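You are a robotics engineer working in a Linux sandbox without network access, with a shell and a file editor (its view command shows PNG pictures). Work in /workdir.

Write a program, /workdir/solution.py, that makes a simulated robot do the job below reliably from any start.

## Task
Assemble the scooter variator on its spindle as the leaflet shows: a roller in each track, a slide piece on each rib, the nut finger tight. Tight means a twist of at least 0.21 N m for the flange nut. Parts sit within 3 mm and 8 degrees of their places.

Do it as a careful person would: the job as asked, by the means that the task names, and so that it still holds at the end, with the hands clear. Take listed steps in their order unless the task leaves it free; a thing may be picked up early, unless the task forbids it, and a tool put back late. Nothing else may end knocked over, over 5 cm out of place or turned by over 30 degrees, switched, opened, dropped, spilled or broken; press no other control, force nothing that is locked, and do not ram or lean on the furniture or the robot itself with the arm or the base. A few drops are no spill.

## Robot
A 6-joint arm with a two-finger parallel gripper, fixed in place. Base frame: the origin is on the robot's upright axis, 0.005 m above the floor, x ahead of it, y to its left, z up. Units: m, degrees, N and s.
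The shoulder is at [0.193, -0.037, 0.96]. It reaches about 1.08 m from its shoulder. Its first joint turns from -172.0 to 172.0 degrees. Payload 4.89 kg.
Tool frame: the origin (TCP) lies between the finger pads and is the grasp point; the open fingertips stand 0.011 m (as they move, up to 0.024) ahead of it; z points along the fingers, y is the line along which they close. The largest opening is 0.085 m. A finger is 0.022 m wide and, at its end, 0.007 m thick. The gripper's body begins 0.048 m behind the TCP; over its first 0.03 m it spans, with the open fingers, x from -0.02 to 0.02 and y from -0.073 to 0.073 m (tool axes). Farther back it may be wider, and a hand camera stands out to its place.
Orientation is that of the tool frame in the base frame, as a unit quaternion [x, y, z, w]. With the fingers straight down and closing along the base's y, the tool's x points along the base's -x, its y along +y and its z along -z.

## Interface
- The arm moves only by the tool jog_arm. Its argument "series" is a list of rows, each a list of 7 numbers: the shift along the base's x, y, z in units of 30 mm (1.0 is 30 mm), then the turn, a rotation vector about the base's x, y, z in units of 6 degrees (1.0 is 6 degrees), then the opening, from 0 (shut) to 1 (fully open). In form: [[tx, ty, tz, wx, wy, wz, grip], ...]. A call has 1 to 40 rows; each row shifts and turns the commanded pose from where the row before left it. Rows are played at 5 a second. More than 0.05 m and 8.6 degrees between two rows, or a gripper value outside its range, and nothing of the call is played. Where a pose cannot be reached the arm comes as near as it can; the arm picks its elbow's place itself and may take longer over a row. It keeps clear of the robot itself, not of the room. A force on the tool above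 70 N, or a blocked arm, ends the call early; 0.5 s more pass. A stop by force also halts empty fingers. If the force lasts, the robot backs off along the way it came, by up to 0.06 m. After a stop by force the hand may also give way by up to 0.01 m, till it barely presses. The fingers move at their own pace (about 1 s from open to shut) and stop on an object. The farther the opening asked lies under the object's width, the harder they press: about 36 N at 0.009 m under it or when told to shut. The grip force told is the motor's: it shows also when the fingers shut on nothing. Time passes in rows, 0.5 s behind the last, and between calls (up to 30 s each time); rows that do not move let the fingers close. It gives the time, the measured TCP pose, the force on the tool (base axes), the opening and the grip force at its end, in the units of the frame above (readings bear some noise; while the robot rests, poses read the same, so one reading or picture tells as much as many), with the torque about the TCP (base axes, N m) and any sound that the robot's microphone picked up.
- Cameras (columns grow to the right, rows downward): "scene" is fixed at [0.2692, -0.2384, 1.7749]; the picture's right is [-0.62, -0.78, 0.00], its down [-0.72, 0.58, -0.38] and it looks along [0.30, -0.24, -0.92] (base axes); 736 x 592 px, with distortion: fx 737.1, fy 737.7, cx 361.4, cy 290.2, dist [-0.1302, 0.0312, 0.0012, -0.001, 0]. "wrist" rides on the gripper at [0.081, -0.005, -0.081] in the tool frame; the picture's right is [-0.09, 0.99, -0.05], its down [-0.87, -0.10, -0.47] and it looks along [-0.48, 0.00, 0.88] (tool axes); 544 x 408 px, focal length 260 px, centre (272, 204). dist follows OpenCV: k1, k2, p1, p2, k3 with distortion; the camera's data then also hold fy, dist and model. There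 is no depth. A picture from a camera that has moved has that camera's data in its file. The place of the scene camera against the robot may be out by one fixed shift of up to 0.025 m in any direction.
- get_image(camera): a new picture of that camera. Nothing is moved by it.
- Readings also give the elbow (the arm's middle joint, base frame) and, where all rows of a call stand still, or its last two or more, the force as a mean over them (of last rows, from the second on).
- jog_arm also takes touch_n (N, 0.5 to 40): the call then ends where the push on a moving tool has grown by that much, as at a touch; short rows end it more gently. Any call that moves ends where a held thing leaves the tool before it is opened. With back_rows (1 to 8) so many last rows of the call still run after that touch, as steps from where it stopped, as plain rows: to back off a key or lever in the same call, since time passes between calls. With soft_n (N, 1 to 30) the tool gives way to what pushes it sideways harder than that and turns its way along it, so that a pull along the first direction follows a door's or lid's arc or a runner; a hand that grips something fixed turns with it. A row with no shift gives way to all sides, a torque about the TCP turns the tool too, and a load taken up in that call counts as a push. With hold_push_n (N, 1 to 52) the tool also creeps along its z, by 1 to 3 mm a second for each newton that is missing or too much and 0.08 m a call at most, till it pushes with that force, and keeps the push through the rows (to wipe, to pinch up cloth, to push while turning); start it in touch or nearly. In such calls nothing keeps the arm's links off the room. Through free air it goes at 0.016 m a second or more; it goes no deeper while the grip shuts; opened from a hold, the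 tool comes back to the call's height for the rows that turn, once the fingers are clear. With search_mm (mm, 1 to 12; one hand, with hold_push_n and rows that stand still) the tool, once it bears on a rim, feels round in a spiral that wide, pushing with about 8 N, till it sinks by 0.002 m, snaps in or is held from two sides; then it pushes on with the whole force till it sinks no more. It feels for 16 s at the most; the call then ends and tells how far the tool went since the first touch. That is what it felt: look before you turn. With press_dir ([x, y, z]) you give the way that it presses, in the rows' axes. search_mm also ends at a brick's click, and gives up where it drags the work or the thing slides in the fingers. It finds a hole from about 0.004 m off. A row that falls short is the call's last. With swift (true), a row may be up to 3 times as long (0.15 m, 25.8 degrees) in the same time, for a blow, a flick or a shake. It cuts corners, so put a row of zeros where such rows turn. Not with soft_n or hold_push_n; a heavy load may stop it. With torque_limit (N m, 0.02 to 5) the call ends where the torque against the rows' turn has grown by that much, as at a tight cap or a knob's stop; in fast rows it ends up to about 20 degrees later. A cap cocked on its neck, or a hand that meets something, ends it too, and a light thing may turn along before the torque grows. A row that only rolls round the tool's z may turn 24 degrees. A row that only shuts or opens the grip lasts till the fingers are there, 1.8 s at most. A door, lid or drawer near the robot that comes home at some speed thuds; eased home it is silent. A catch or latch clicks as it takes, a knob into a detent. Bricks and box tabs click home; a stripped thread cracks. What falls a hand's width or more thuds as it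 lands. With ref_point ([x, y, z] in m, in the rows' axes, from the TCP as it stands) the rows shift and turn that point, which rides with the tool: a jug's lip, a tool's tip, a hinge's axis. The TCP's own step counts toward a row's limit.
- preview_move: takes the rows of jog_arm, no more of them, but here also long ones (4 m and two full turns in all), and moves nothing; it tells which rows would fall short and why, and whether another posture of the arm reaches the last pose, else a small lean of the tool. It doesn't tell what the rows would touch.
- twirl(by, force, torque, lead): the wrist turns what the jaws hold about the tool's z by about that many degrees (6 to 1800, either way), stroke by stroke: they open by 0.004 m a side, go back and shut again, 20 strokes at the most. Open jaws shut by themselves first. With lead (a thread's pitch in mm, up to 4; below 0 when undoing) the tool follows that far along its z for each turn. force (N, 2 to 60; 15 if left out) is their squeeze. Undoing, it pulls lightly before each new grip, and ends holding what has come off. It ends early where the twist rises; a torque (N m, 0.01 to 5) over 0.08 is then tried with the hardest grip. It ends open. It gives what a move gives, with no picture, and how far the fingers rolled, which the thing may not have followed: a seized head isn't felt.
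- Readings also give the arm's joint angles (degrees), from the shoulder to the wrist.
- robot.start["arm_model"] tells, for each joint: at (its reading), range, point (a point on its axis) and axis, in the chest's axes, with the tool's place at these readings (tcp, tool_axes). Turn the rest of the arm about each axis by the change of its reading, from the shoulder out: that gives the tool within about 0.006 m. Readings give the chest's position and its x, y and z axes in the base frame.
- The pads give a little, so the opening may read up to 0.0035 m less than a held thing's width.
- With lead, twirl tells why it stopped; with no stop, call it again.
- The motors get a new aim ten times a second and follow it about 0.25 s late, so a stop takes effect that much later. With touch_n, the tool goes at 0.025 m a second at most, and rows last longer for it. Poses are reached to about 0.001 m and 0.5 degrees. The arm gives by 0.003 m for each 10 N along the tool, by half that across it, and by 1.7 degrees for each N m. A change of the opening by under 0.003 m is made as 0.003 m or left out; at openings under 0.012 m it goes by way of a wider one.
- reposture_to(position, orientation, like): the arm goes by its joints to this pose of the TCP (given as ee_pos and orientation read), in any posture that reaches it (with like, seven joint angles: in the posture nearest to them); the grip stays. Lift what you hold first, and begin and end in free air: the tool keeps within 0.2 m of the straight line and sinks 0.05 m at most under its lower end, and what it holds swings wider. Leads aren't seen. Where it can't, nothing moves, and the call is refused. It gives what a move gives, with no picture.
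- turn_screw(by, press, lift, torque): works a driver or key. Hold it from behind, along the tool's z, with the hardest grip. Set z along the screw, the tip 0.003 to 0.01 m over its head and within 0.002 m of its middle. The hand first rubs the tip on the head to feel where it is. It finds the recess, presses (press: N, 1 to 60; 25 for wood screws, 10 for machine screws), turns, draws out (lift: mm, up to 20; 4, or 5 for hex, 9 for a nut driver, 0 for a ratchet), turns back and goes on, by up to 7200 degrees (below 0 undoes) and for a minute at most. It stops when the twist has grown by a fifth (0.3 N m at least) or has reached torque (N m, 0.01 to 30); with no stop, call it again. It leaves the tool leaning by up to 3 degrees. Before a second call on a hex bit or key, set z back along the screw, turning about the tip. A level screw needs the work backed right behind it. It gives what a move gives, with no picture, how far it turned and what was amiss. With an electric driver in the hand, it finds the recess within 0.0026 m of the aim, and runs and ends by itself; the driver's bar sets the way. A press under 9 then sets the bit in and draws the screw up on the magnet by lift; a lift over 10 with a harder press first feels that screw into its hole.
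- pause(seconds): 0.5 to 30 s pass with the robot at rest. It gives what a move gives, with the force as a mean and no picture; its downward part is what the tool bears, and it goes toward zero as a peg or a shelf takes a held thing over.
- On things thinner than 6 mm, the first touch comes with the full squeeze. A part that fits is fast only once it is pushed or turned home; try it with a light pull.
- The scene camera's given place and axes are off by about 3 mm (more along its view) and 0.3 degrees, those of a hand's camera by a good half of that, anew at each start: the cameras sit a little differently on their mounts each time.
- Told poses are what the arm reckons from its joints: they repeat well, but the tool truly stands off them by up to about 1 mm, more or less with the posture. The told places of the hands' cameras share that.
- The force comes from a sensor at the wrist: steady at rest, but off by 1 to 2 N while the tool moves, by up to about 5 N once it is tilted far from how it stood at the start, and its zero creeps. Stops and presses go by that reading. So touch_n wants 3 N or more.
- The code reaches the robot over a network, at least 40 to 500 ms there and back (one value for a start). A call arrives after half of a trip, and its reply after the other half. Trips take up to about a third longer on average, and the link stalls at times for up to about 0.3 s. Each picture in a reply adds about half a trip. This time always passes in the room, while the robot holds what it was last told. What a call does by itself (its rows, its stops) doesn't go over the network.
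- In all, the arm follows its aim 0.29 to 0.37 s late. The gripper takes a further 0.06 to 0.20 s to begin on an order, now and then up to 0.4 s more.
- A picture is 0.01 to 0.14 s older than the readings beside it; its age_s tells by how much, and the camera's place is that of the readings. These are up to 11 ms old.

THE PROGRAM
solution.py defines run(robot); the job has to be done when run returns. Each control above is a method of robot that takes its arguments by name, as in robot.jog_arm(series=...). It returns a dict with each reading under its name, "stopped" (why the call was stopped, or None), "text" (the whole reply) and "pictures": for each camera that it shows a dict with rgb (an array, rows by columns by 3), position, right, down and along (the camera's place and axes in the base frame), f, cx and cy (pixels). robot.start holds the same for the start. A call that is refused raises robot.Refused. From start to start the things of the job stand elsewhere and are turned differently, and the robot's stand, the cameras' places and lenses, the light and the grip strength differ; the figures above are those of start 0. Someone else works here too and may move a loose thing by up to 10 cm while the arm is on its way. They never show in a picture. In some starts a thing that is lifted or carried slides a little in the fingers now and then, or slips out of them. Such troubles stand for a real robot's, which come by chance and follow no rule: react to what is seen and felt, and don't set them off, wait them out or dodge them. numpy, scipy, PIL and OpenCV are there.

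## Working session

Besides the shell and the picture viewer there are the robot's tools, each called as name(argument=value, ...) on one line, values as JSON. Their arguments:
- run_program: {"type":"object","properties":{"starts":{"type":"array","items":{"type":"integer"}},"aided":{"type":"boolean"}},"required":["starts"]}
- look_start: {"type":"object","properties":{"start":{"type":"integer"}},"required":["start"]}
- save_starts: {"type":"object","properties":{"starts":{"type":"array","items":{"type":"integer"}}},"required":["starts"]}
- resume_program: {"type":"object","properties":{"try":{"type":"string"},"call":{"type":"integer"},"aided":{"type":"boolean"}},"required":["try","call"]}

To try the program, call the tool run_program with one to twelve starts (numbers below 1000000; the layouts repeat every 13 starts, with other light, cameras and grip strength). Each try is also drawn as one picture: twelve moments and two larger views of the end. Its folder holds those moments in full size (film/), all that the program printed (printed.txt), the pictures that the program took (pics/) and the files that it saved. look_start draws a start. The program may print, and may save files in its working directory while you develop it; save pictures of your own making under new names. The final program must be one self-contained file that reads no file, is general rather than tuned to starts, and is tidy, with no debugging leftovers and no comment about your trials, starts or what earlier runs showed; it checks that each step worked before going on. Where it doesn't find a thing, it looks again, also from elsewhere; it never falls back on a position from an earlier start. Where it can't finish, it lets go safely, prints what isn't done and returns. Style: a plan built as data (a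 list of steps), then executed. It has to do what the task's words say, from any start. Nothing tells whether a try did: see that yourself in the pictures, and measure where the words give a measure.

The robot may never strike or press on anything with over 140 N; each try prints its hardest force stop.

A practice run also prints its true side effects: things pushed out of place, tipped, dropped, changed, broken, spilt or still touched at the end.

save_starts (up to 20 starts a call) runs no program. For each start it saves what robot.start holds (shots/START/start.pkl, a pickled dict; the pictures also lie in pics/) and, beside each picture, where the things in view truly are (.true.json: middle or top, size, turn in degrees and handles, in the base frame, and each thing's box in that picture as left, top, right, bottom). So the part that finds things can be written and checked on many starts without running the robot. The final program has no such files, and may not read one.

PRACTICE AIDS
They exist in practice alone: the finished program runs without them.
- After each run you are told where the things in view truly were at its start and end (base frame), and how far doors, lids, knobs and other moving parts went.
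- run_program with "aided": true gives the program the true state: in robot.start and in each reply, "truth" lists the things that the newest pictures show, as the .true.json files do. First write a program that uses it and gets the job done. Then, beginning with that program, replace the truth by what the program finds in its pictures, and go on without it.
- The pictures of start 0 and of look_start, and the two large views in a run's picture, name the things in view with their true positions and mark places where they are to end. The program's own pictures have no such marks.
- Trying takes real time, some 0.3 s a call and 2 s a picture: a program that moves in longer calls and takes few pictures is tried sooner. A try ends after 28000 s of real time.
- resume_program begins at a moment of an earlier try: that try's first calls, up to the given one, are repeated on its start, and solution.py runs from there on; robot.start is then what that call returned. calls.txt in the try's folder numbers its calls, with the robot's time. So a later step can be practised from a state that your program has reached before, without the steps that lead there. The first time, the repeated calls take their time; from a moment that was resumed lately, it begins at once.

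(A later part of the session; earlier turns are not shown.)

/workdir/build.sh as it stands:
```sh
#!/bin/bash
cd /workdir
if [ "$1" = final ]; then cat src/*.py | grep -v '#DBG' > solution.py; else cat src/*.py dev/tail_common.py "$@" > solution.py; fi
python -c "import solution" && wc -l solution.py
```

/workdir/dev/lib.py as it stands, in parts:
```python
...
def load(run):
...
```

run_program(starts=[162,159,164,165], aided=true)

```text
start 162: the program ran to its end; ended at 1314 s after 620 calls; force stops 0; side effects: none; picture: runs/065_start162/film.png
truly, at the start (base frame, m): steel drive bush middle [0.717, 0.271, 0.764], turned -63.0 degrees; sliding pulley middle [0.754, 0.411, 0.766], turned 13.0 degrees; green roller middle [0.686, -0.066, 0.755], turned 65.0 degrees; green roller middle [0.748, 0.211, 0.755], turned 94.0 degrees; green roller middle [0.99, -0.016, 0.755], turned -35.0 degrees; green roller middle [0.673, 0.125, 0.755], turned -59.0 degrees; green roller middle [0.665, 0.011, 0.755], turned 128.0 degrees; green roller middle [0.703, 0.241, 0.755], turned -120.0 degrees; gold ramp plate middle [0.907, 0.385, 0.754], turned -102.0 degrees; white slide piece middle [0.659, 0.214, 0.755], turned -134.0 degrees; white slide piece middle [0.823, -0.061, 0.755], turned -144.0 degrees; white slide piece middle [0.938, 0.19, 0.755], turned -126.0 degrees; black thrust washer middle [0.85, 0.026, 0.76], turned -76.0 degrees; flange nut middle [0.865, 0.311, 0.753], turned 120.0 degrees
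truly, at the end (base frame, m): sliding pulley middle [0.853, 0.228, 0.805], turned 25.0 degrees; gold ramp plate middle [0.853, 0.228, 0.826], turned -96.0 degrees; white slide piece middle [0.816, 0.231, 0.824], turned 175.0 degrees; white slide piece middle [0.875, 0.258, 0.824], turned 55.0 degrees; white slide piece middle [0.869, 0.194, 0.824], turned -65.0 degrees; black thrust washer middle [0.853, 0.228, 0.834], turned -63.0 degrees; flange nut middle [0.853, 0.228, 0.842], turned -134.0 degrees; scooter variator leaflet middle [1.119, 0.228, 0.87], turned -91.0 degrees
drive bush onto the spindle: the drive bush is not where it was seen; trying again
ramp plate over the ribs: the part slipped out of the fingers; trying again
slide piece 2 onto a rib: the part slipped out of the fingers; trying again

start 159: the program ran to its end; ended at 1014 s after 511 calls; force stops 0; side effects: none; picture: runs/065_start159/film.png
truly, at the start (base frame, m): steel drive bush middle [0.696, 0.168, 0.761], turned -45.0 degrees; sliding pulley middle [0.629, 0.221, 0.764], turned 151.0 degrees; green roller middle [0.719, -0.013, 0.762], turned 49.0 degrees; green roller middle [0.619, -0.137, 0.752], turned -49.0 degrees; green roller middle [0.703, -0.156, 0.752], turned -19.0 degrees; green roller middle [0.872, -0.157, 0.752], turned 28.0 degrees; green roller middle [0.874, 0.195, 0.752], turned -44.0 degrees; green roller middle [0.686, 0.068, 0.752], turned 174.0 degrees; gold ramp plate middle [0.855, 0.305, 0.751], turned 137.0 degrees; white slide piece middle [0.658, 0.134, 0.752], turned -35.0 degrees; white slide piece middle [0.78, 0.254, 0.752], turned 41.0 degrees; white slide piece middle [0.917, 0.155, 0.752], turned 104.0 degrees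; black thrust washer middle [0.714, -0.102, 0.757], turned -87.0 degrees; flange nut middle [0.612, 0.083, 0.75], turned -162.0 degrees
truly, at the end (base frame, m): sliding pulley middle [0.782, 0.135, 0.803], turned 142.0 degrees; gold ramp plate middle [0.782, 0.134, 0.825], turned 141.0 degrees; white slide piece middle [0.745, 0.14, 0.822], turned 172.0 degrees; white slide piece middle [0.796, 0.1, 0.822], turned -68.0 degrees; white slide piece middle [0.806, 0.164, 0.822], turned 52.0 degrees; black thrust washer middle [0.782, 0.135, 0.833], turned -117.0 degrees; flange nut middle [0.782, 0.135, 0.841], turned 29.0 degrees; scooter variator leaflet middle [1.055, 0.071, 0.878], turned -105.0 degrees

start 164: the program ran to its end; ended at 1197 s after 595 calls; force stops 0; side effects: none; picture: runs/065_start164/film.png
truly, at the start (base frame, m): steel drive bush middle [0.315, 0.598, 0.752], turned -74.0 degrees; sliding pulley middle [0.123, 0.493, 0.754], turned 177.0 degrees; green roller middle [0.212, 0.553, 0.743], turned -59.0 degrees; green roller middle [0.128, 0.768, 0.743], turned 38.0 degrees; green roller middle [0.247, 0.579, 0.743], turned -94.0 degrees; green roller middle [0.406, 0.875, 0.743], turned 148.0 degrees; green roller middle [0.329, 0.794, 0.753], turned -76.0 degrees; green roller middle [0.259, 0.627, 0.743], turned 5.0 degrees; gold ramp plate middle [-0.007, 0.565, 0.742], turned 37.0 degrees; white slide piece middle [0.129, 0.594, 0.749], turned -21.0 degrees; white slide piece middle [0.072, 0.708, 0.743], turned 178.0 degrees; white slide piece middle [0.31, 0.919, 0.743], turned -80.0 degrees; black thrust washer middle [0.268, 0.732, 0.749], turned 40.0 degrees; flange nut middle [0.452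, 0.829, 0.742], turned 164.0 degrees
truly, at the end (base frame, m): sliding pulley middle [0.152, 0.643, 0.792], turned 172.0 degrees; gold ramp plate middle [0.153, 0.643, 0.812], turned 51.0 degrees; scooter variator leaflet middle [-0.013, 0.854, 0.862], turned 63.0 degrees
sliding pulley over the bush: the fingers did not close on the part as planned; trying again

start 165: the program ran to its end; ended at 1198 s after 492 calls; force stops 0; side effects: none; picture: runs/065_start165/film.png
truly, at the start (base frame, m): steel drive bush middle [0.54, -0.319, 0.767], turned 90.0 degrees; sliding pulley middle [0.542, -0.225, 0.769], turned 127.0 degrees; green roller middle [0.67, -0.376, 0.763], turned -167.0 degrees; green roller middle [0.648, -0.206, 0.76], turned 48.0 degrees; green roller middle [0.533, -0.554, 0.767], turned -126.0 degrees; green roller middle [0.494, -0.452, 0.757], turned 57.0 degrees; green roller middle [0.715, -0.42, 0.758], turned 136.0 degrees; green roller middle [0.414, -0.436, 0.758], turned 2.0 degrees; gold ramp plate middle [0.688, -0.221, 0.757], turned -91.0 degrees; white slide piece middle [0.448, -0.5, 0.758], turned 62.0 degrees; white slide piece middle [0.505, -0.419, 0.758], turned 26.0 degrees; white slide piece middle [0.482, -0.358, 0.758], turned 75.0 degrees; black thrust washer middle [0.571, -0.613, 0.763], turned -74.0 degrees; flange nut middle [0.495, -0.399, 0.756], turned -112.0 degrees
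truly, at the end (base frame, m): sliding pulley middle [0.611, -0.408, 0.808], turned 150.0 degrees; gold ramp plate middle [0.611, -0.408, 0.83], turned -91.0 degrees; white slide piece middle [0.63, -0.376, 0.828], turned 59.0 degrees; white slide piece middle [0.629, -0.441, 0.828], turned -60.0 degrees; white slide piece middle [0.573, -0.408, 0.828], turned 180.0 degrees; black thrust washer middle [0.611, -0.408, 0.838], turned -121.0 degrees; flange nut middle [0.611, -0.408, 0.846], turned -47.0 degrees; scooter variator leaflet middle [0.863, -0.442, 0.879], turned -90.0 degrees
```

```bash
cd /workdir && for d in runs/065_*; do echo == $d; grep -A300 "confirm OK  plate" $d/log.txt | grep -E -A2 "true up|notch off" | grep -v "^--" | cut -c1-70 | tr -s ' ' | tr '\n' '|' | sed 's/| notch/\n notch/g; s/|true/\n true/g; s/stopped in row[^|]*//g'; echo; done
```

```text
== runs/065_start159
 notch off [ 0.96 -0.46]| bears, left 0.88 [-1.03 -0.07 0.88] | plate [ 0.5 -0.31] -0.3 q 0.71
 true up ramp plate [-0.39 -0.44 0. ] 15.3| plate [0.39 0.57] -0.7 q 0.73| pulley [-0.83 -0.49] -3.5 q 0.62
 notch off [1.56 0.64]| bears, left 6.83 [-1.07 -0.33 6.83] | bears, left 9.43 [1.61 0.62 9.43] | bears, left 6.36 [-1.42 -0.09 6.36] | bears, left 5.86 [ 1.17 -0.5 5.86] | plate [ 0.07 -0.04] 0.7 q 0.70| pulley [0.5 0.04] 0.9 q 0.69|
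== runs/065_start162
 notch off [ 0.38 -0.25]| bears, left 5.32 [-1.18 -0.12 5.32] | bears, left 0.22 [ 0.31 -0.14 0.22] | plate [0.39 0.06] -0.4 q 0.76| pulley [-0.74 0.52] -2.8 q 0.72
 notch off [1.29 2.37]| bears, left 8.12 [-1.33 -0.14 8.12] | in hand 116 [-0.1 0. 2.38] [-0. 1.56 -0.14] q 0.03 0.42 px 2
 notch off [0.55 0.01]| bears, left 7.94 [-1.66 0.16 7.94] | in hand 132 [-0.33 -0.02 3.13] [ 0. -1.09 -0.29] q 0.11 0.45 px 2
 true up ramp plate [-0.17 0.42 -0. ] -12.5| plate [0.42 0.06] 1.0 q 0.72| pulley [0.19 0.27] 1.4 q 0.60|
== runs/065_start164
 notch off [0.67 0.66]| bears, left 0.34 [-1.49 -0.39 0.34] | plate [-0.07 -0.37] -0.4 q 0.76
 true up ramp plate [ 0.24 -0.29 0. ] 15.4| plate [0.22 0.07] -0.2 q 0.78| pulley [-0.31 -0.68] -2.8 q 0.63
 notch off [0.91 1.6 ]| bears, left 5.62 [-1.29 -0.23 5.62] | bears, left 5.42 [0.75 1.83 5.42] | bears, left 4.97 [-1.32 0.33 4.97] | bears, left 1.47 [ 0.69 -0.8 1.47] | plate [-0.57 0.3 ] -0.9 q 0.70| pulley [-0.39 0.09] -3.0 q 0.48|
== runs/065_start165
 notch off [1.17 0.23]| bears, left 5.52 [-1.72 0.43 5.52] | bears, left 0.32 [1.39 0.36 0.32] | plate [-0.58 -0.04] -0.3 q 0.80| pulley [ 1.01 -0.67] -2.9 q 0.60
 notch off [1.92 1.76]| bears, left 6.25 [-1.66 -0.34 6.25] | bears, left 0.75 [1.74 1.39 0.75] | bears, left 5.86 [-1.27 0.02 5.86] | bears, left 0.56 [0.26 0.33 0.56] | plate [-0.15 -0.2 ] -0.1 q 0.71| pulley [0.07 0.04] 1.7 q 0.82|
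```

```bash
cd /workdir && grep -c "true up ramp" runs/065_*/log.txt; ./build.sh final && awk 'length>120' solution.py; cp solution.py /tmp/solution_final_066.py
```

```text
runs/065_start159/log.txt:2
runs/065_start162/log.txt:2
runs/065_start164/log.txt:2
runs/065_start165/log.txt:2
2244 solution.py
```

run_program(starts=[169,170,171,172,173,174,175,176,177,178,179,180])

```text
start 169: the program ran to its end; ended at 1062 s after 509 calls; force stops 0; side effects: none; picture: runs/066_start169/film.png
truly, at the start (base frame, m): steel drive bush middle [0.586, -0.378, 0.752], turned -45.0 degrees; sliding pulley middle [0.801, -0.302, 0.754], turned -142.0 degrees; green roller middle [0.571, -0.734, 0.743], turned 92.0 degrees; green roller middle [0.572, -0.43, 0.743], turned 88.0 degrees; green roller middle [0.639, -0.581, 0.743], turned -100.0 degrees; green roller middle [0.735, -0.324, 0.743], turned 19.0 degrees; green roller middle [0.464, -0.704, 0.743], turned 125.0 degrees; green roller middle [0.693, -0.295, 0.743], turned -176.0 degrees; gold ramp plate middle [0.845, -0.398, 0.742], turned -64.0 degrees; white slide piece middle [0.737, -0.534, 0.743], turned 177.0 degrees; white slide piece middle [0.662, -0.313, 0.743], turned 65.0 degrees; white slide piece middle [0.648, -0.28, 0.743], turned -17.0 degrees; black thrust washer middle [0.513, -0.529, 0.748], turned -158.0 degrees; flange nut middle [0.519, -0.37, 0.741], turned -50.0 degrees
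truly, at the end (base frame, m): sliding pulley middle [0.692, -0.441, 0.793], turned -145.0 degrees; gold ramp plate middle [0.692, -0.441, 0.814], turned -24.0 degrees; white slide piece middle [0.677, -0.475, 0.811], turned -115.0 degrees; white slide piece middle [0.671, -0.411, 0.811], turned 125.0 degrees; white slide piece middle [0.729, -0.438, 0.811], turned 6.0 degrees; black thrust washer middle [0.692, -0.441, 0.822], turned -55.0 degrees; flange nut middle [0.693, -0.441, 0.83], turned -45.0 degrees; scooter variator leaflet middle [0.844, -0.647, 0.875], turned -142.0 degrees
sliding pulley over the bush: the part slipped out of the fingers; trying again
roller 1 into a track: the part slipped out of the fingers; trying again
roller 6 into a track: the part slipped out of the fingers; trying again
The variator is assembled and its nut is tight.

start 170: the program ran to its end; ended at 909 s after 442 calls; force stops 0; side effects: none; picture: runs/066_start170/film.png
truly, at the start (base frame, m): steel drive bush middle [0.787, -0.077, 0.764], turned 10.0 degrees; sliding pulley middle [0.686, 0.299, 0.766], turned 136.0 degrees; green roller middle [0.869, 0.125, 0.755], turned 58.0 degrees; green roller middle [0.664, 0.2, 0.755], turned 177.0 degrees; green roller middle [0.698, -0.173, 0.755], turned 112.0 degrees; green roller middle [0.568, 0.05, 0.755], turned -171.0 degrees; green roller middle [0.758, -0.113, 0.755], turned -134.0 degrees; green roller middle [0.843, 0.051, 0.755], turned 169.0 degrees; gold ramp plate middle [0.835, 0.359, 0.754], turned 45.0 degrees; white slide piece middle [0.653, -0.061, 0.765], turned -161.0 degrees; white slide piece middle [0.545, -0.018, 0.755], turned 156.0 degrees; white slide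 piece middle [0.599, 0.316, 0.755], turned 56.0 degrees; black thrust washer middle [0.695, -0.036, 0.762], turned -109.0 degrees; flange nut middle [0.643, 0.421, 0.753], turned 150.0 degrees
truly, at the end (base frame, m): sliding pulley middle [0.745, 0.184, 0.803], turned 143.0 degrees; gold ramp plate middle [0.745, 0.184, 0.823], turned 21.0 degrees; white slide piece middle [0.71, 0.189, 0.821], turned 172.0 degrees; white slide piece middle [0.759, 0.151, 0.821], turned -68.0 degrees; white slide piece middle [0.767, 0.212, 0.821], turned 52.0 degrees; black thrust washer middle [0.746, 0.184, 0.831], turned -104.0 degrees; flange nut middle [0.746, 0.184, 0.839], turned -125.0 degrees; scooter variator leaflet middle [0.992, 0.084, 0.878], turned -99.0 degrees
thrust washer onto the spindle: the part slipped out of the fingers; trying again
The variator is assembled and its nut is tight.

start 171: the program ran to its end; ended at 1084 s after 519 calls; force stops 0; side effects: none; picture: runs/066_start171/film.png
truly, at the start (base frame, m): steel drive bush middle [0.663, 0.124, 0.75], turned 86.0 degrees; sliding pulley middle [0.778, 0.23, 0.752], turned -98.0 degrees; green roller middle [0.625, -0.231, 0.741], turned -143.0 degrees; green roller middle [0.642, 0.048, 0.741], turned -15.0 degrees; green roller middle [0.68, -0.232, 0.741], turned 162.0 degrees; green roller middle [0.86, 0.182, 0.743], turned 129.0 degrees; green roller middle [0.771, -0.173, 0.751], turned -173.0 degrees; green roller middle [0.922, 0.081, 0.741], turned 170.0 degrees; gold ramp plate middle [0.899, 0.18, 0.74], turned -93.0 degrees; white slide piece middle [0.953, 0.17, 0.741], turned -68.0 degrees; white slide piece middle [0.775, 0.096, 0.747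], turned -124.0 degrees; white slide piece middle [0.779, -0.095, 0.751], turned -69.0 degrees; black thrust washer middle [0.726, -0.157, 0.747], turned -93.0 degrees; flange nut middle [0.7, 0.259, 0.739], turned 42.0 degrees
truly, at the end (base frame, m): sliding pulley middle [0.81, 0.044, 0.792], turned -104.0 degrees; green roller middle [0.793, 0.06, 0.792], turned 138.0 degrees; green roller middle [0.815, 0.065, 0.792], turned -102.0 degrees; gold ramp plate middle [0.81, 0.044, 0.813], turned -104.0 degrees; white slide piece middle [0.835, 0.071, 0.811], turned 45.0 degrees; white slide piece middle [0.774, 0.053, 0.811], turned 167.0 degrees; white slide piece middle [0.821, 0.008, 0.811], turned -74.0 degrees; black thrust washer middle [0.81, 0.044, 0.822], turned -75.0 degrees; flange nut middle [0.81, 0.044, 0.83], turned 65.0 degrees; scooter variator leaflet middle [1.037, -0.067, 0.864], turned -107.0 degrees
slide piece 3 onto a rib: the part slipped out of the fingers; trying again
thrust washer onto the spindle: the part has turned in the fingers; trying again
The variator is assembled and its nut is tight.

start 172: the program ran to its end; ended at 983 s after 502 calls; force stops 0; side effects: none; picture: runs/066_start172/film.png
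truly, at the start (base frame, m): steel drive bush middle [0.696, 0.168, 0.761], turned -45.0 degrees; sliding pulley middle [0.629, 0.221, 0.764], turned 151.0 degrees; green roller middle [0.719, -0.013, 0.762], turned 49.0 degrees; green roller middle [0.619, -0.137, 0.752], turned -49.0 degrees; green roller middle [0.703, -0.156, 0.752], turned -19.0 degrees; green roller middle [0.872, -0.157, 0.752], turned 28.0 degrees; green roller middle [0.874, 0.195, 0.752], turned -44.0 degrees; green roller middle [0.686, 0.068, 0.752], turned 174.0 degrees; gold ramp plate middle [0.855, 0.305, 0.751], turned 137.0 degrees; white slide piece middle [0.658, 0.134, 0.752], turned -35.0 degrees; white slide piece middle [0.78, 0.254, 0.752], turned 41.0 degrees; white slide piece middle [0.917, 0.155, 0.752], turned 104.0 degrees; black thrust washer middle [0.714, -0.103, 0.757], turned -87.0 degrees; flange nut middle [0.612, 0.083, 0.75], turned -162.0 degrees
truly, at the end (base frame, m): sliding pulley middle [0.782, 0.135, 0.803], turned 139.0 degrees; gold ramp plate middle [0.782, 0.135, 0.825], turned 139.0 degrees; white slide piece middle [0.744, 0.143, 0.822], turned 170.0 degrees; white slide piece middle [0.807, 0.163, 0.822], turned 49.0 degrees; white slide piece middle [0.794, 0.099, 0.822], turned -71.0 degrees; black thrust washer middle [0.782, 0.135, 0.833], turned -118.0 degrees; flange nut middle [0.782, 0.135, 0.841], turned 13.0 degrees; scooter variator leaflet middle [1.055, 0.071, 0.878], turned -105.0 degrees
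roller 6 into a track: the part slipped out of the fingers; trying again
The variator is assembled and its nut is tight.

start 173: the program ran to its end; ended at 1019 s after 496 calls; force stops 0; side effects: none; picture: runs/066_start173/film.png
truly, at the start (base frame, m): steel drive bush middle [0.62, 0.097, 0.758], turned 99.0 degrees; sliding pulley middle [0.633, 0.399, 0.761], turned -140.0 degrees; green roller middle [0.725, 0.079, 0.759], turned 56.0 degrees; green roller middle [0.77, 0.164, 0.759], turned 6.0 degrees; green roller middle [0.925, 0.155, 0.749], turned -106.0 degrees; green roller middle [0.861, -0.014, 0.747], turned 58.0 degrees; green roller middle [0.619, 0.181, 0.749], turned -61.0 degrees; green roller middle [0.833, 0.33, 0.755], turned -138.0 degrees; gold ramp plate middle [0.88, 0.398, 0.748], turned -92.0 degrees; white slide piece middle [0.686, 0.208, 0.749], turned -70.0 degrees; white slide piece middle [0.85, 0.27, 0.755], turned -33.0 degrees; white slide piece middle [0.696, 0.244, 0.749], turned 109.0 degrees; black thrust washer middle [0.752, 0.037, 0.755], turned -99.0 degrees; flange nut middle [0.686, 0.305, 0.747], turned -3.0 degrees
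truly, at the end (base frame, m): sliding pulley middle [0.795, 0.269, 0.801], turned 150.0 degrees; gold ramp plate middle [0.795, 0.269, 0.822], turned -90.0 degrees; white slide piece middle [0.814, 0.302, 0.82], turned 60.0 degrees; white slide piece middle [0.814, 0.236, 0.82], turned -60.0 degrees; white slide piece middle [0.756, 0.269, 0.82], turned 180.0 degrees; black thrust washer middle [0.796, 0.269, 0.831], turned -84.0 degrees; flange nut middle [0.796, 0.269, 0.839], turned 78.0 degrees; scooter variator leaflet middle [1.065, 0.205, 0.864], turned -94.0 degrees
sliding pulley over the bush: the fingers did not close on the part as planned; trying again
The variator is assembled and its nut is tight.

start 174: the program ran to its end; ended at 986 s after 494 calls; force stops 0; side effects: none; picture: runs/066_start174/film.png
truly, at the start (base frame, m): steel drive bush middle [0.72, 0.281, 0.751], turned -45.0 degrees; sliding pulley middle [0.784, 0.385, 0.753], turned -64.0 degrees; green roller middle [0.848, 0.114, 0.742], turned 0.0 degrees; green roller middle [0.804, 0.148, 0.742], turned 11.0 degrees; green roller middle [0.945, -0.092, 0.742], turned 176.0 degrees; green roller middle [0.942, 0.216, 0.747], turned 133.0 degrees; green roller middle [0.976, -0.026, 0.742], turned 4.0 degrees; green roller middle [0.825, 0.027, 0.752], turned 23.0 degrees; gold ramp plate middle [0.959, 0.374, 0.741], turned -95.0 degrees; white slide piece middle [0.794, 0.196, 0.742], turned 25.0 degrees; white slide piece middle [0.716, 0.192, 0.742], turned -86.0 degrees; white slide piece middle [0.811, 0.07, 0.752], turned 38.0 degrees; black thrust washer middle [0.875, 0.041, 0.747], turned -117.0 degrees; flange nut middle [0.855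, 0.3, 0.74], turned 28.0 degrees
truly, at the end (base frame, m): sliding pulley middle [0.887, 0.203, 0.792], turned -95.0 degrees; gold ramp plate middle [0.888, 0.202, 0.813], turned -95.0 degrees; white slide piece middle [0.903, 0.169, 0.81], turned -65.0 degrees; white slide piece middle [0.851, 0.205, 0.81], turned 175.0 degrees; white slide piece middle [0.908, 0.232, 0.81], turned 56.0 degrees; black thrust washer middle [0.888, 0.202, 0.821], turned -101.0 degrees; flange nut middle [0.888, 0.202, 0.828], turned -177.0 degrees; scooter variator leaflet middle [1.153, 0.121, 0.862], turned -87.0 degrees
The variator is assembled and its nut is tight.

start 175: the program ran to its end; ended at 1043 s after 482 calls; force stops 0; side effects: none; picture: runs/066_start175/film.png
truly, at the start (base frame, m): steel drive bush middle [0.717, 0.271, 0.764], turned -63.0 degrees; sliding pulley middle [0.754, 0.411, 0.766], turned 13.0 degrees; green roller middle [0.686, -0.066, 0.755], turned 65.0 degrees; green roller middle [0.748, 0.211, 0.755], turned 94.0 degrees; green roller middle [0.989, -0.016, 0.755], turned -35.0 degrees; green roller middle [0.673, 0.125, 0.755], turned -59.0 degrees; green roller middle [0.665, 0.011, 0.755], turned 128.0 degrees; green roller middle [0.703, 0.241, 0.755], turned -120.0 degrees; gold ramp plate middle [0.907, 0.385, 0.754], turned -102.0 degrees; white slide piece middle [0.659, 0.214, 0.755], turned -134.0 degrees; white slide piece middle [0.823, -0.061, 0.755], turned -144.0 degrees; white slide piece middle [0.938, 0.19, 0.755], turned -126.0 degrees; black thrust washer middle [0.851, 0.026, 0.761], turned -76.0 degrees; flange nut middle [0.865, 0.311, 0.753], turned 120.0 degrees
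truly, at the end (base frame, m): sliding pulley middle [0.853, 0.229, 0.805], turned 22.0 degrees; gold ramp plate middle [0.853, 0.228, 0.826], turned -99.0 degrees; white slide piece middle [0.877, 0.258, 0.824], turned 52.0 degrees; white slide piece middle [0.817, 0.234, 0.824], turned 171.0 degrees; white slide piece middle [0.867, 0.195, 0.824], turned -68.0 degrees; black thrust washer middle [0.853, 0.228, 0.834], turned -61.0 degrees; flange nut middle [0.853, 0.228, 0.842], turned -130.0 degrees; scooter variator leaflet middle [1.119, 0.228, 0.87], turned -91.0 degrees
sliding pulley over the bush: the fingers did not close on the part as planned; trying again
The variator is assembled and its nut is tight.

start 176: the program ran to its end; ended at 925 s after 427 calls; force stops 0; side effects: none; picture: runs/066_start176/film.png
truly, at the start (base frame, m): steel drive bush middle [0.684, 0.228, 0.751], turned -46.0 degrees; sliding pulley middle [0.73, 0.341, 0.754], turned 169.0 degrees; green roller middle [0.62, 0.099, 0.742], turned -2.0 degrees; green roller middle [0.818, 0.015, 0.752], turned -10.0 degrees; green roller middle [0.656, -0.16, 0.742], turned -165.0 degrees; green roller middle [0.835, 0.293, 0.742], turned 35.0 degrees; green roller middle [0.92, 0.195, 0.742], turned 1.0 degrees; green roller middle [0.865, 0.216, 0.748], turned 18.0 degrees; gold ramp plate middle [0.84, 0.358, 0.741], turned -30.0 degrees; white slide piece middle [0.656, 0.259, 0.742], turned 134.0 degrees; white slide piece middle [0.663, -0.104, 0.742], turned -94.0 degrees; white slide piece middle [0.656, 0.147, 0.742], turned -94.0 degrees; black thrust washer middle [0.778, 0.046, 0.748], turned -113.0 degrees; flange nut middle [0.692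, 0.186, 0.74], turned -144.0 degrees
truly, at the end (base frame, m): sliding pulley middle [0.812, 0.192, 0.793], turned 140.0 degrees; gold ramp plate middle [0.812, 0.191, 0.814], turned -100.0 degrees; white slide piece middle [0.836, 0.221, 0.811], turned 50.0 degrees; white slide piece middle [0.825, 0.156, 0.811], turned -70.0 degrees; white slide piece middle [0.775, 0.198, 0.811], turned 170.0 degrees; black thrust washer middle [0.812, 0.191, 0.822], turned -97.0 degrees; flange nut middle [0.812, 0.191, 0.83], turned -39.0 degrees; scooter variator leaflet middle [1.065, 0.114, 0.857], turned -95.0 degrees
The variator is assembled and its nut is tight.

start 177: the program ran to its end; ended at 1254 s after 569 calls; force stops 0; side effects: none; picture: runs/066_start177/film.png
truly, at the start (base frame, m): steel drive bush middle [0.315, 0.598, 0.752], turned -74.0 degrees; sliding pulley middle [0.123, 0.493, 0.754], turned 177.0 degrees; green roller middle [0.212, 0.553, 0.743], turned -59.0 degrees; green roller middle [0.128, 0.768, 0.743], turned 38.0 degrees; green roller middle [0.247, 0.579, 0.743], turned -94.0 degrees; green roller middle [0.406, 0.875, 0.743], turned 148.0 degrees; green roller middle [0.329, 0.794, 0.753], turned -76.0 degrees; green roller middle [0.259, 0.627, 0.743], turned 5.0 degrees; gold ramp plate middle [-0.007, 0.565, 0.742], turned 37.0 degrees; white slide piece middle [0.129, 0.594, 0.749], turned -21.0 degrees; white slide piece middle [0.072, 0.708, 0.743], turned 178.0 degrees; white slide piece middle [0.31, 0.919, 0.743], turned -80.0 degrees; black thrust washer middle [0.268, 0.732, 0.749], turned 40.0 degrees; flange nut middle [0.452, 0.829, 0.742], turned 164.0 degrees
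truly, at the end (base frame, m): sliding pulley middle [0.153, 0.642, 0.792], turned 172.0 degrees; gold ramp plate middle [0.153, 0.643, 0.812], turned 52.0 degrees; white slide piece middle [0.119, 0.629, 0.81], turned -158.0 degrees; white slide piece middle [0.158, 0.678, 0.81], turned 82.0 degrees; white slide piece middle [0.182, 0.62, 0.81], turned -38.0 degrees; black thrust washer middle [0.152, 0.643, 0.82], turned 66.0 degrees; flange nut middle [0.153, 0.643, 0.828], turned -85.0 degrees; scooter variator leaflet middle [-0.013, 0.854, 0.862], turned 63.0 degrees
sliding pulley over the bush: the sliding pulley is not where it was seen; trying again
The variator is assembled and its nut is tight.

start 178: the program ran to its end; ended at 1132 s after 450 calls; force stops 0; side effects: none; picture: runs/066_start178/film.png
truly, at the start (base frame, m): steel drive bush middle [0.54, -0.319, 0.767], turned 90.0 degrees; sliding pulley middle [0.542, -0.225, 0.769], turned 127.0 degrees; green roller middle [0.67, -0.376, 0.763], turned -167.0 degrees; green roller middle [0.648, -0.206, 0.76], turned 48.0 degrees; green roller middle [0.533, -0.554, 0.767], turned -126.0 degrees; green roller middle [0.494, -0.452, 0.757], turned 57.0 degrees; green roller middle [0.715, -0.42, 0.758], turned 136.0 degrees; green roller middle [0.414, -0.436, 0.758], turned 2.0 degrees; gold ramp plate middle [0.688, -0.221, 0.757], turned -91.0 degrees; white slide piece middle [0.448, -0.5, 0.758], turned 62.0 degrees; white slide piece middle [0.473, -0.416, 0.756], turned -144.0 degrees; white slide piece middle [0.482, -0.358, 0.758], turned 75.0 degrees; black thrust washer middle [0.571, -0.613, 0.763], turned -73.0 degrees; flange nut middle [0.495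, -0.399, 0.756], turned -112.0 degrees
truly, at the end (base frame, m): sliding pulley middle [0.611, -0.409, 0.808], turned 151.0 degrees; green roller middle [0.611, -0.387, 0.809], turned 90.0 degrees; green roller middle [0.592, -0.398, 0.809], turned 153.0 degrees; gold ramp plate middle [0.611, -0.408, 0.83], turned -91.0 degrees; white slide piece middle [0.63, -0.376, 0.828], turned 60.0 degrees; white slide piece middle [0.63, -0.441, 0.828], turned -60.0 degrees; white slide piece middle [0.574, -0.409, 0.828], turned 180.0 degrees; black thrust washer middle [0.611, -0.408, 0.838], turned -119.0 degrees; flange nut middle [0.611, -0.408, 0.846], turned -34.0 degrees; scooter variator leaflet middle [0.863, -0.442, 0.879], turned -90.0 degrees
The variator is assembled and its nut is tight.

start 179: the program ran to its end; ended at 1051 s after 492 calls; force stops 0; side effects: none; picture: runs/066_start179/film.png
truly, at the start (base frame, m): steel drive bush middle [0.771, 0.212, 0.758], turned 152.0 degrees; sliding pulley middle [0.664, 0.215, 0.76], turned -13.0 degrees; green roller middle [0.903, 0.204, 0.749], turned -160.0 degrees; green roller middle [0.695, -0.17, 0.749], turned 114.0 degrees; green roller middle [0.791, -0.081, 0.759], turned -30.0 degrees; green roller middle [0.923, 0.167, 0.749], turned -144.0 degrees; green roller middle [0.756, 0.124, 0.755], turned 96.0 degrees; green roller middle [0.718, 0.123, 0.749], turned -152.0 degrees; gold ramp plate middle [0.821, 0.28, 0.748], turned -76.0 degrees; white slide piece middle [0.805, 0.249, 0.752], turned 86.0 degrees; white slide piece middle [0.937, -0.181, 0.75], turned 135.0 degrees; white slide piece middle [0.632, 0.114, 0.75], turned -145.0 degrees; black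 thrust washer middle [0.862, -0.028, 0.755], turned -111.0 degrees; flange nut middle [0.916, 0.098, 0.748], turned 25.0 degrees
truly, at the end (base frame, m): sliding pulley middle [0.807, 0.11, 0.798], turned -79.0 degrees; green roller middle [0.787, 0.117, 0.798], turned -19.0 degrees; gold ramp plate middle [0.807, 0.11, 0.818], turned -79.0 degrees; white slide piece middle [0.819, 0.144, 0.816], turned 71.0 degrees; white slide piece middle [0.83, 0.082, 0.816], turned -48.0 degrees; white slide piece middle [0.772, 0.103, 0.816], turned -169.0 degrees; black thrust washer middle [0.808, 0.109, 0.826], turned -123.0 degrees; flange nut middle [0.808, 0.109, 0.834], turned -90.0 degrees; scooter variator leaflet middle [1.071, 0.148, 0.879], turned -71.0 degrees
thrust washer onto the spindle: the thrust washer is not where it was seen; trying again
The variator is assembled and its nut is tight.

start 180: the program ran to its end; ended at 976 s after 475 calls; force stops 0; side effects: none; picture: runs/066_start180/film.png
truly, at the start (base frame, m): steel drive bush middle [0.749, 0.264, 0.76], turned -64.0 degrees; sliding pulley middle [0.825, 0.216, 0.762], turned -106.0 degrees; green roller middle [0.934, -0.104, 0.751], turned -168.0 degrees; green roller middle [0.887, 0.018, 0.756], turned -122.0 degrees; green roller middle [0.907, 0.126, 0.756], turned -110.0 degrees; green roller middle [0.658, -0.206, 0.751], turned 179.0 degrees; green roller middle [0.914, -0.175, 0.751], turned 4.0 degrees; green roller middle [0.723, 0.031, 0.751], turned 107.0 degrees; gold ramp plate middle [0.986, 0.217, 0.75], turned -103.0 degrees; white slide piece middle [0.692, -0.197, 0.751], turned 6.0 degrees; white slide piece middle [0.755,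 0.13, 0.751], turned 129.0 degrees; white slide piece middle [0.846, -0.051, 0.761], turned -142.0 degrees; black thrust washer middle [0.778, -0.129, 0.756], turned -120.0 degrees; flange nut middle [0.739, 0.09, 0.749], turned 112.0 degrees
truly, at the end (base frame, m): sliding pulley middle [0.862, 0.072, 0.8], turned -102.0 degrees; gold ramp plate middle [0.863, 0.072, 0.821], turned -101.0 degrees; white slide piece middle [0.887, 0.099, 0.819], turned 48.0 degrees; white slide piece middle [0.826, 0.08, 0.819], turned 168.0 degrees; white slide piece middle [0.874, 0.038, 0.819], turned -72.0 degrees; black thrust washer middle [0.863, 0.072, 0.829], turned -104.0 degrees; flange nut middle [0.863, 0.072, 0.837], turned -159.0 degrees; scooter variator leaflet middle [1.088, -0.1, 0.88], turned -95.0 degrees
The variator is assembled and its nut is tight.
```

```bash
cd /workdir && cmp solution.py /tmp/solution_final_066.py && cmp solution.py runs/066_start180/solution.py && echo same && grep -nE "DBG|truth|open\(|pickle|start [0-9]|trial" solution.py; python - <<'E'
import glob,os,json,numpy as np,cv2
P={169:(.692,-.441,.793),170:(.746,.184,.803),171:(.81,.044,.792),172:(.782,.135,.803),173:(.796,.269,.801),174:(.888,.202,.792),175:(.853,.228,.805),176:(.812,.191,.793),177:(.153,.643,.792),178:(.611,-.408,.808),179:(.808,.109,.798),180:(.863,.072,.8)}
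out=[];Z=300
for s,p in P.items():
    best=(-1,None)
    for f in glob.glob(f'runs/066_start{s}/pics/*_wrist.png'):
        j=json.load(open(f[:-4]+'.json')); c=j.get('camera',j); d=np.array(p)-c['position']
        if np.hypot(*d[:2])>.02: continue
        z=d@c['along']; fx=c['f']; u,v=c['cx']+fx*(d@c['right'])/z,c['cy']+fx*(d@c['down'])/z; r=fx*.048/z
        t=cv2.warpAffine(cv2.imread(f),np.array([[Z/2/r,0,Z/2-u*Z/2/r],[0,Z/2/r,Z/2-v*Z/2/r]]),(Z,Z),flags=cv2.INTER_CUBIC)
        g=(t[...,1]>1.2*np.maximum(t[...,0],t[...,2])+3).sum()
        if g>best[0]: best=(g,t)
    out.append(cv2.putText(best[1],str(s),(4,16),0,.55,(0,255,255),1))
cv2.imwrite('v/rollers.png',np.vstack([np.hstack(out[i:i+4]) for i in (0,4,8)]))
E
```

```text
same
```

View /workdir/v/rollers.png

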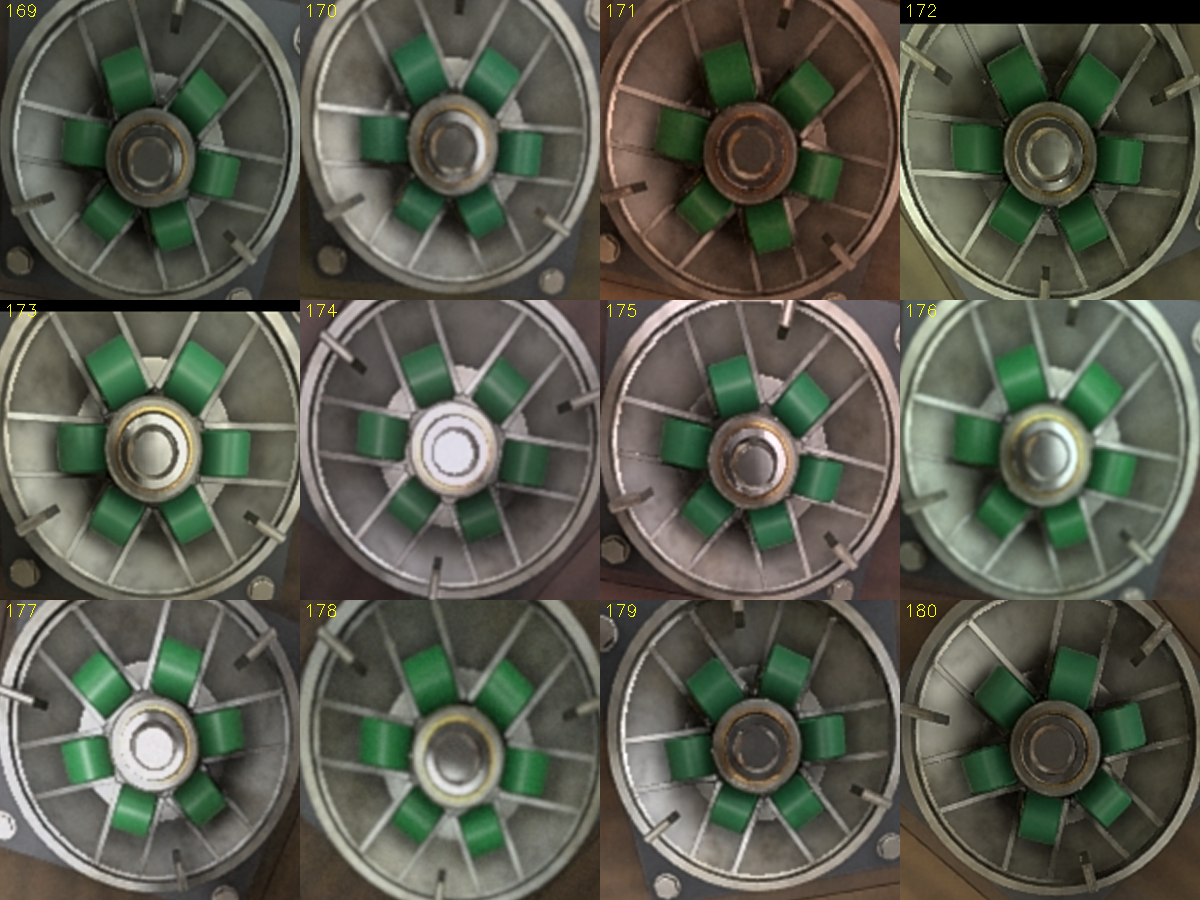

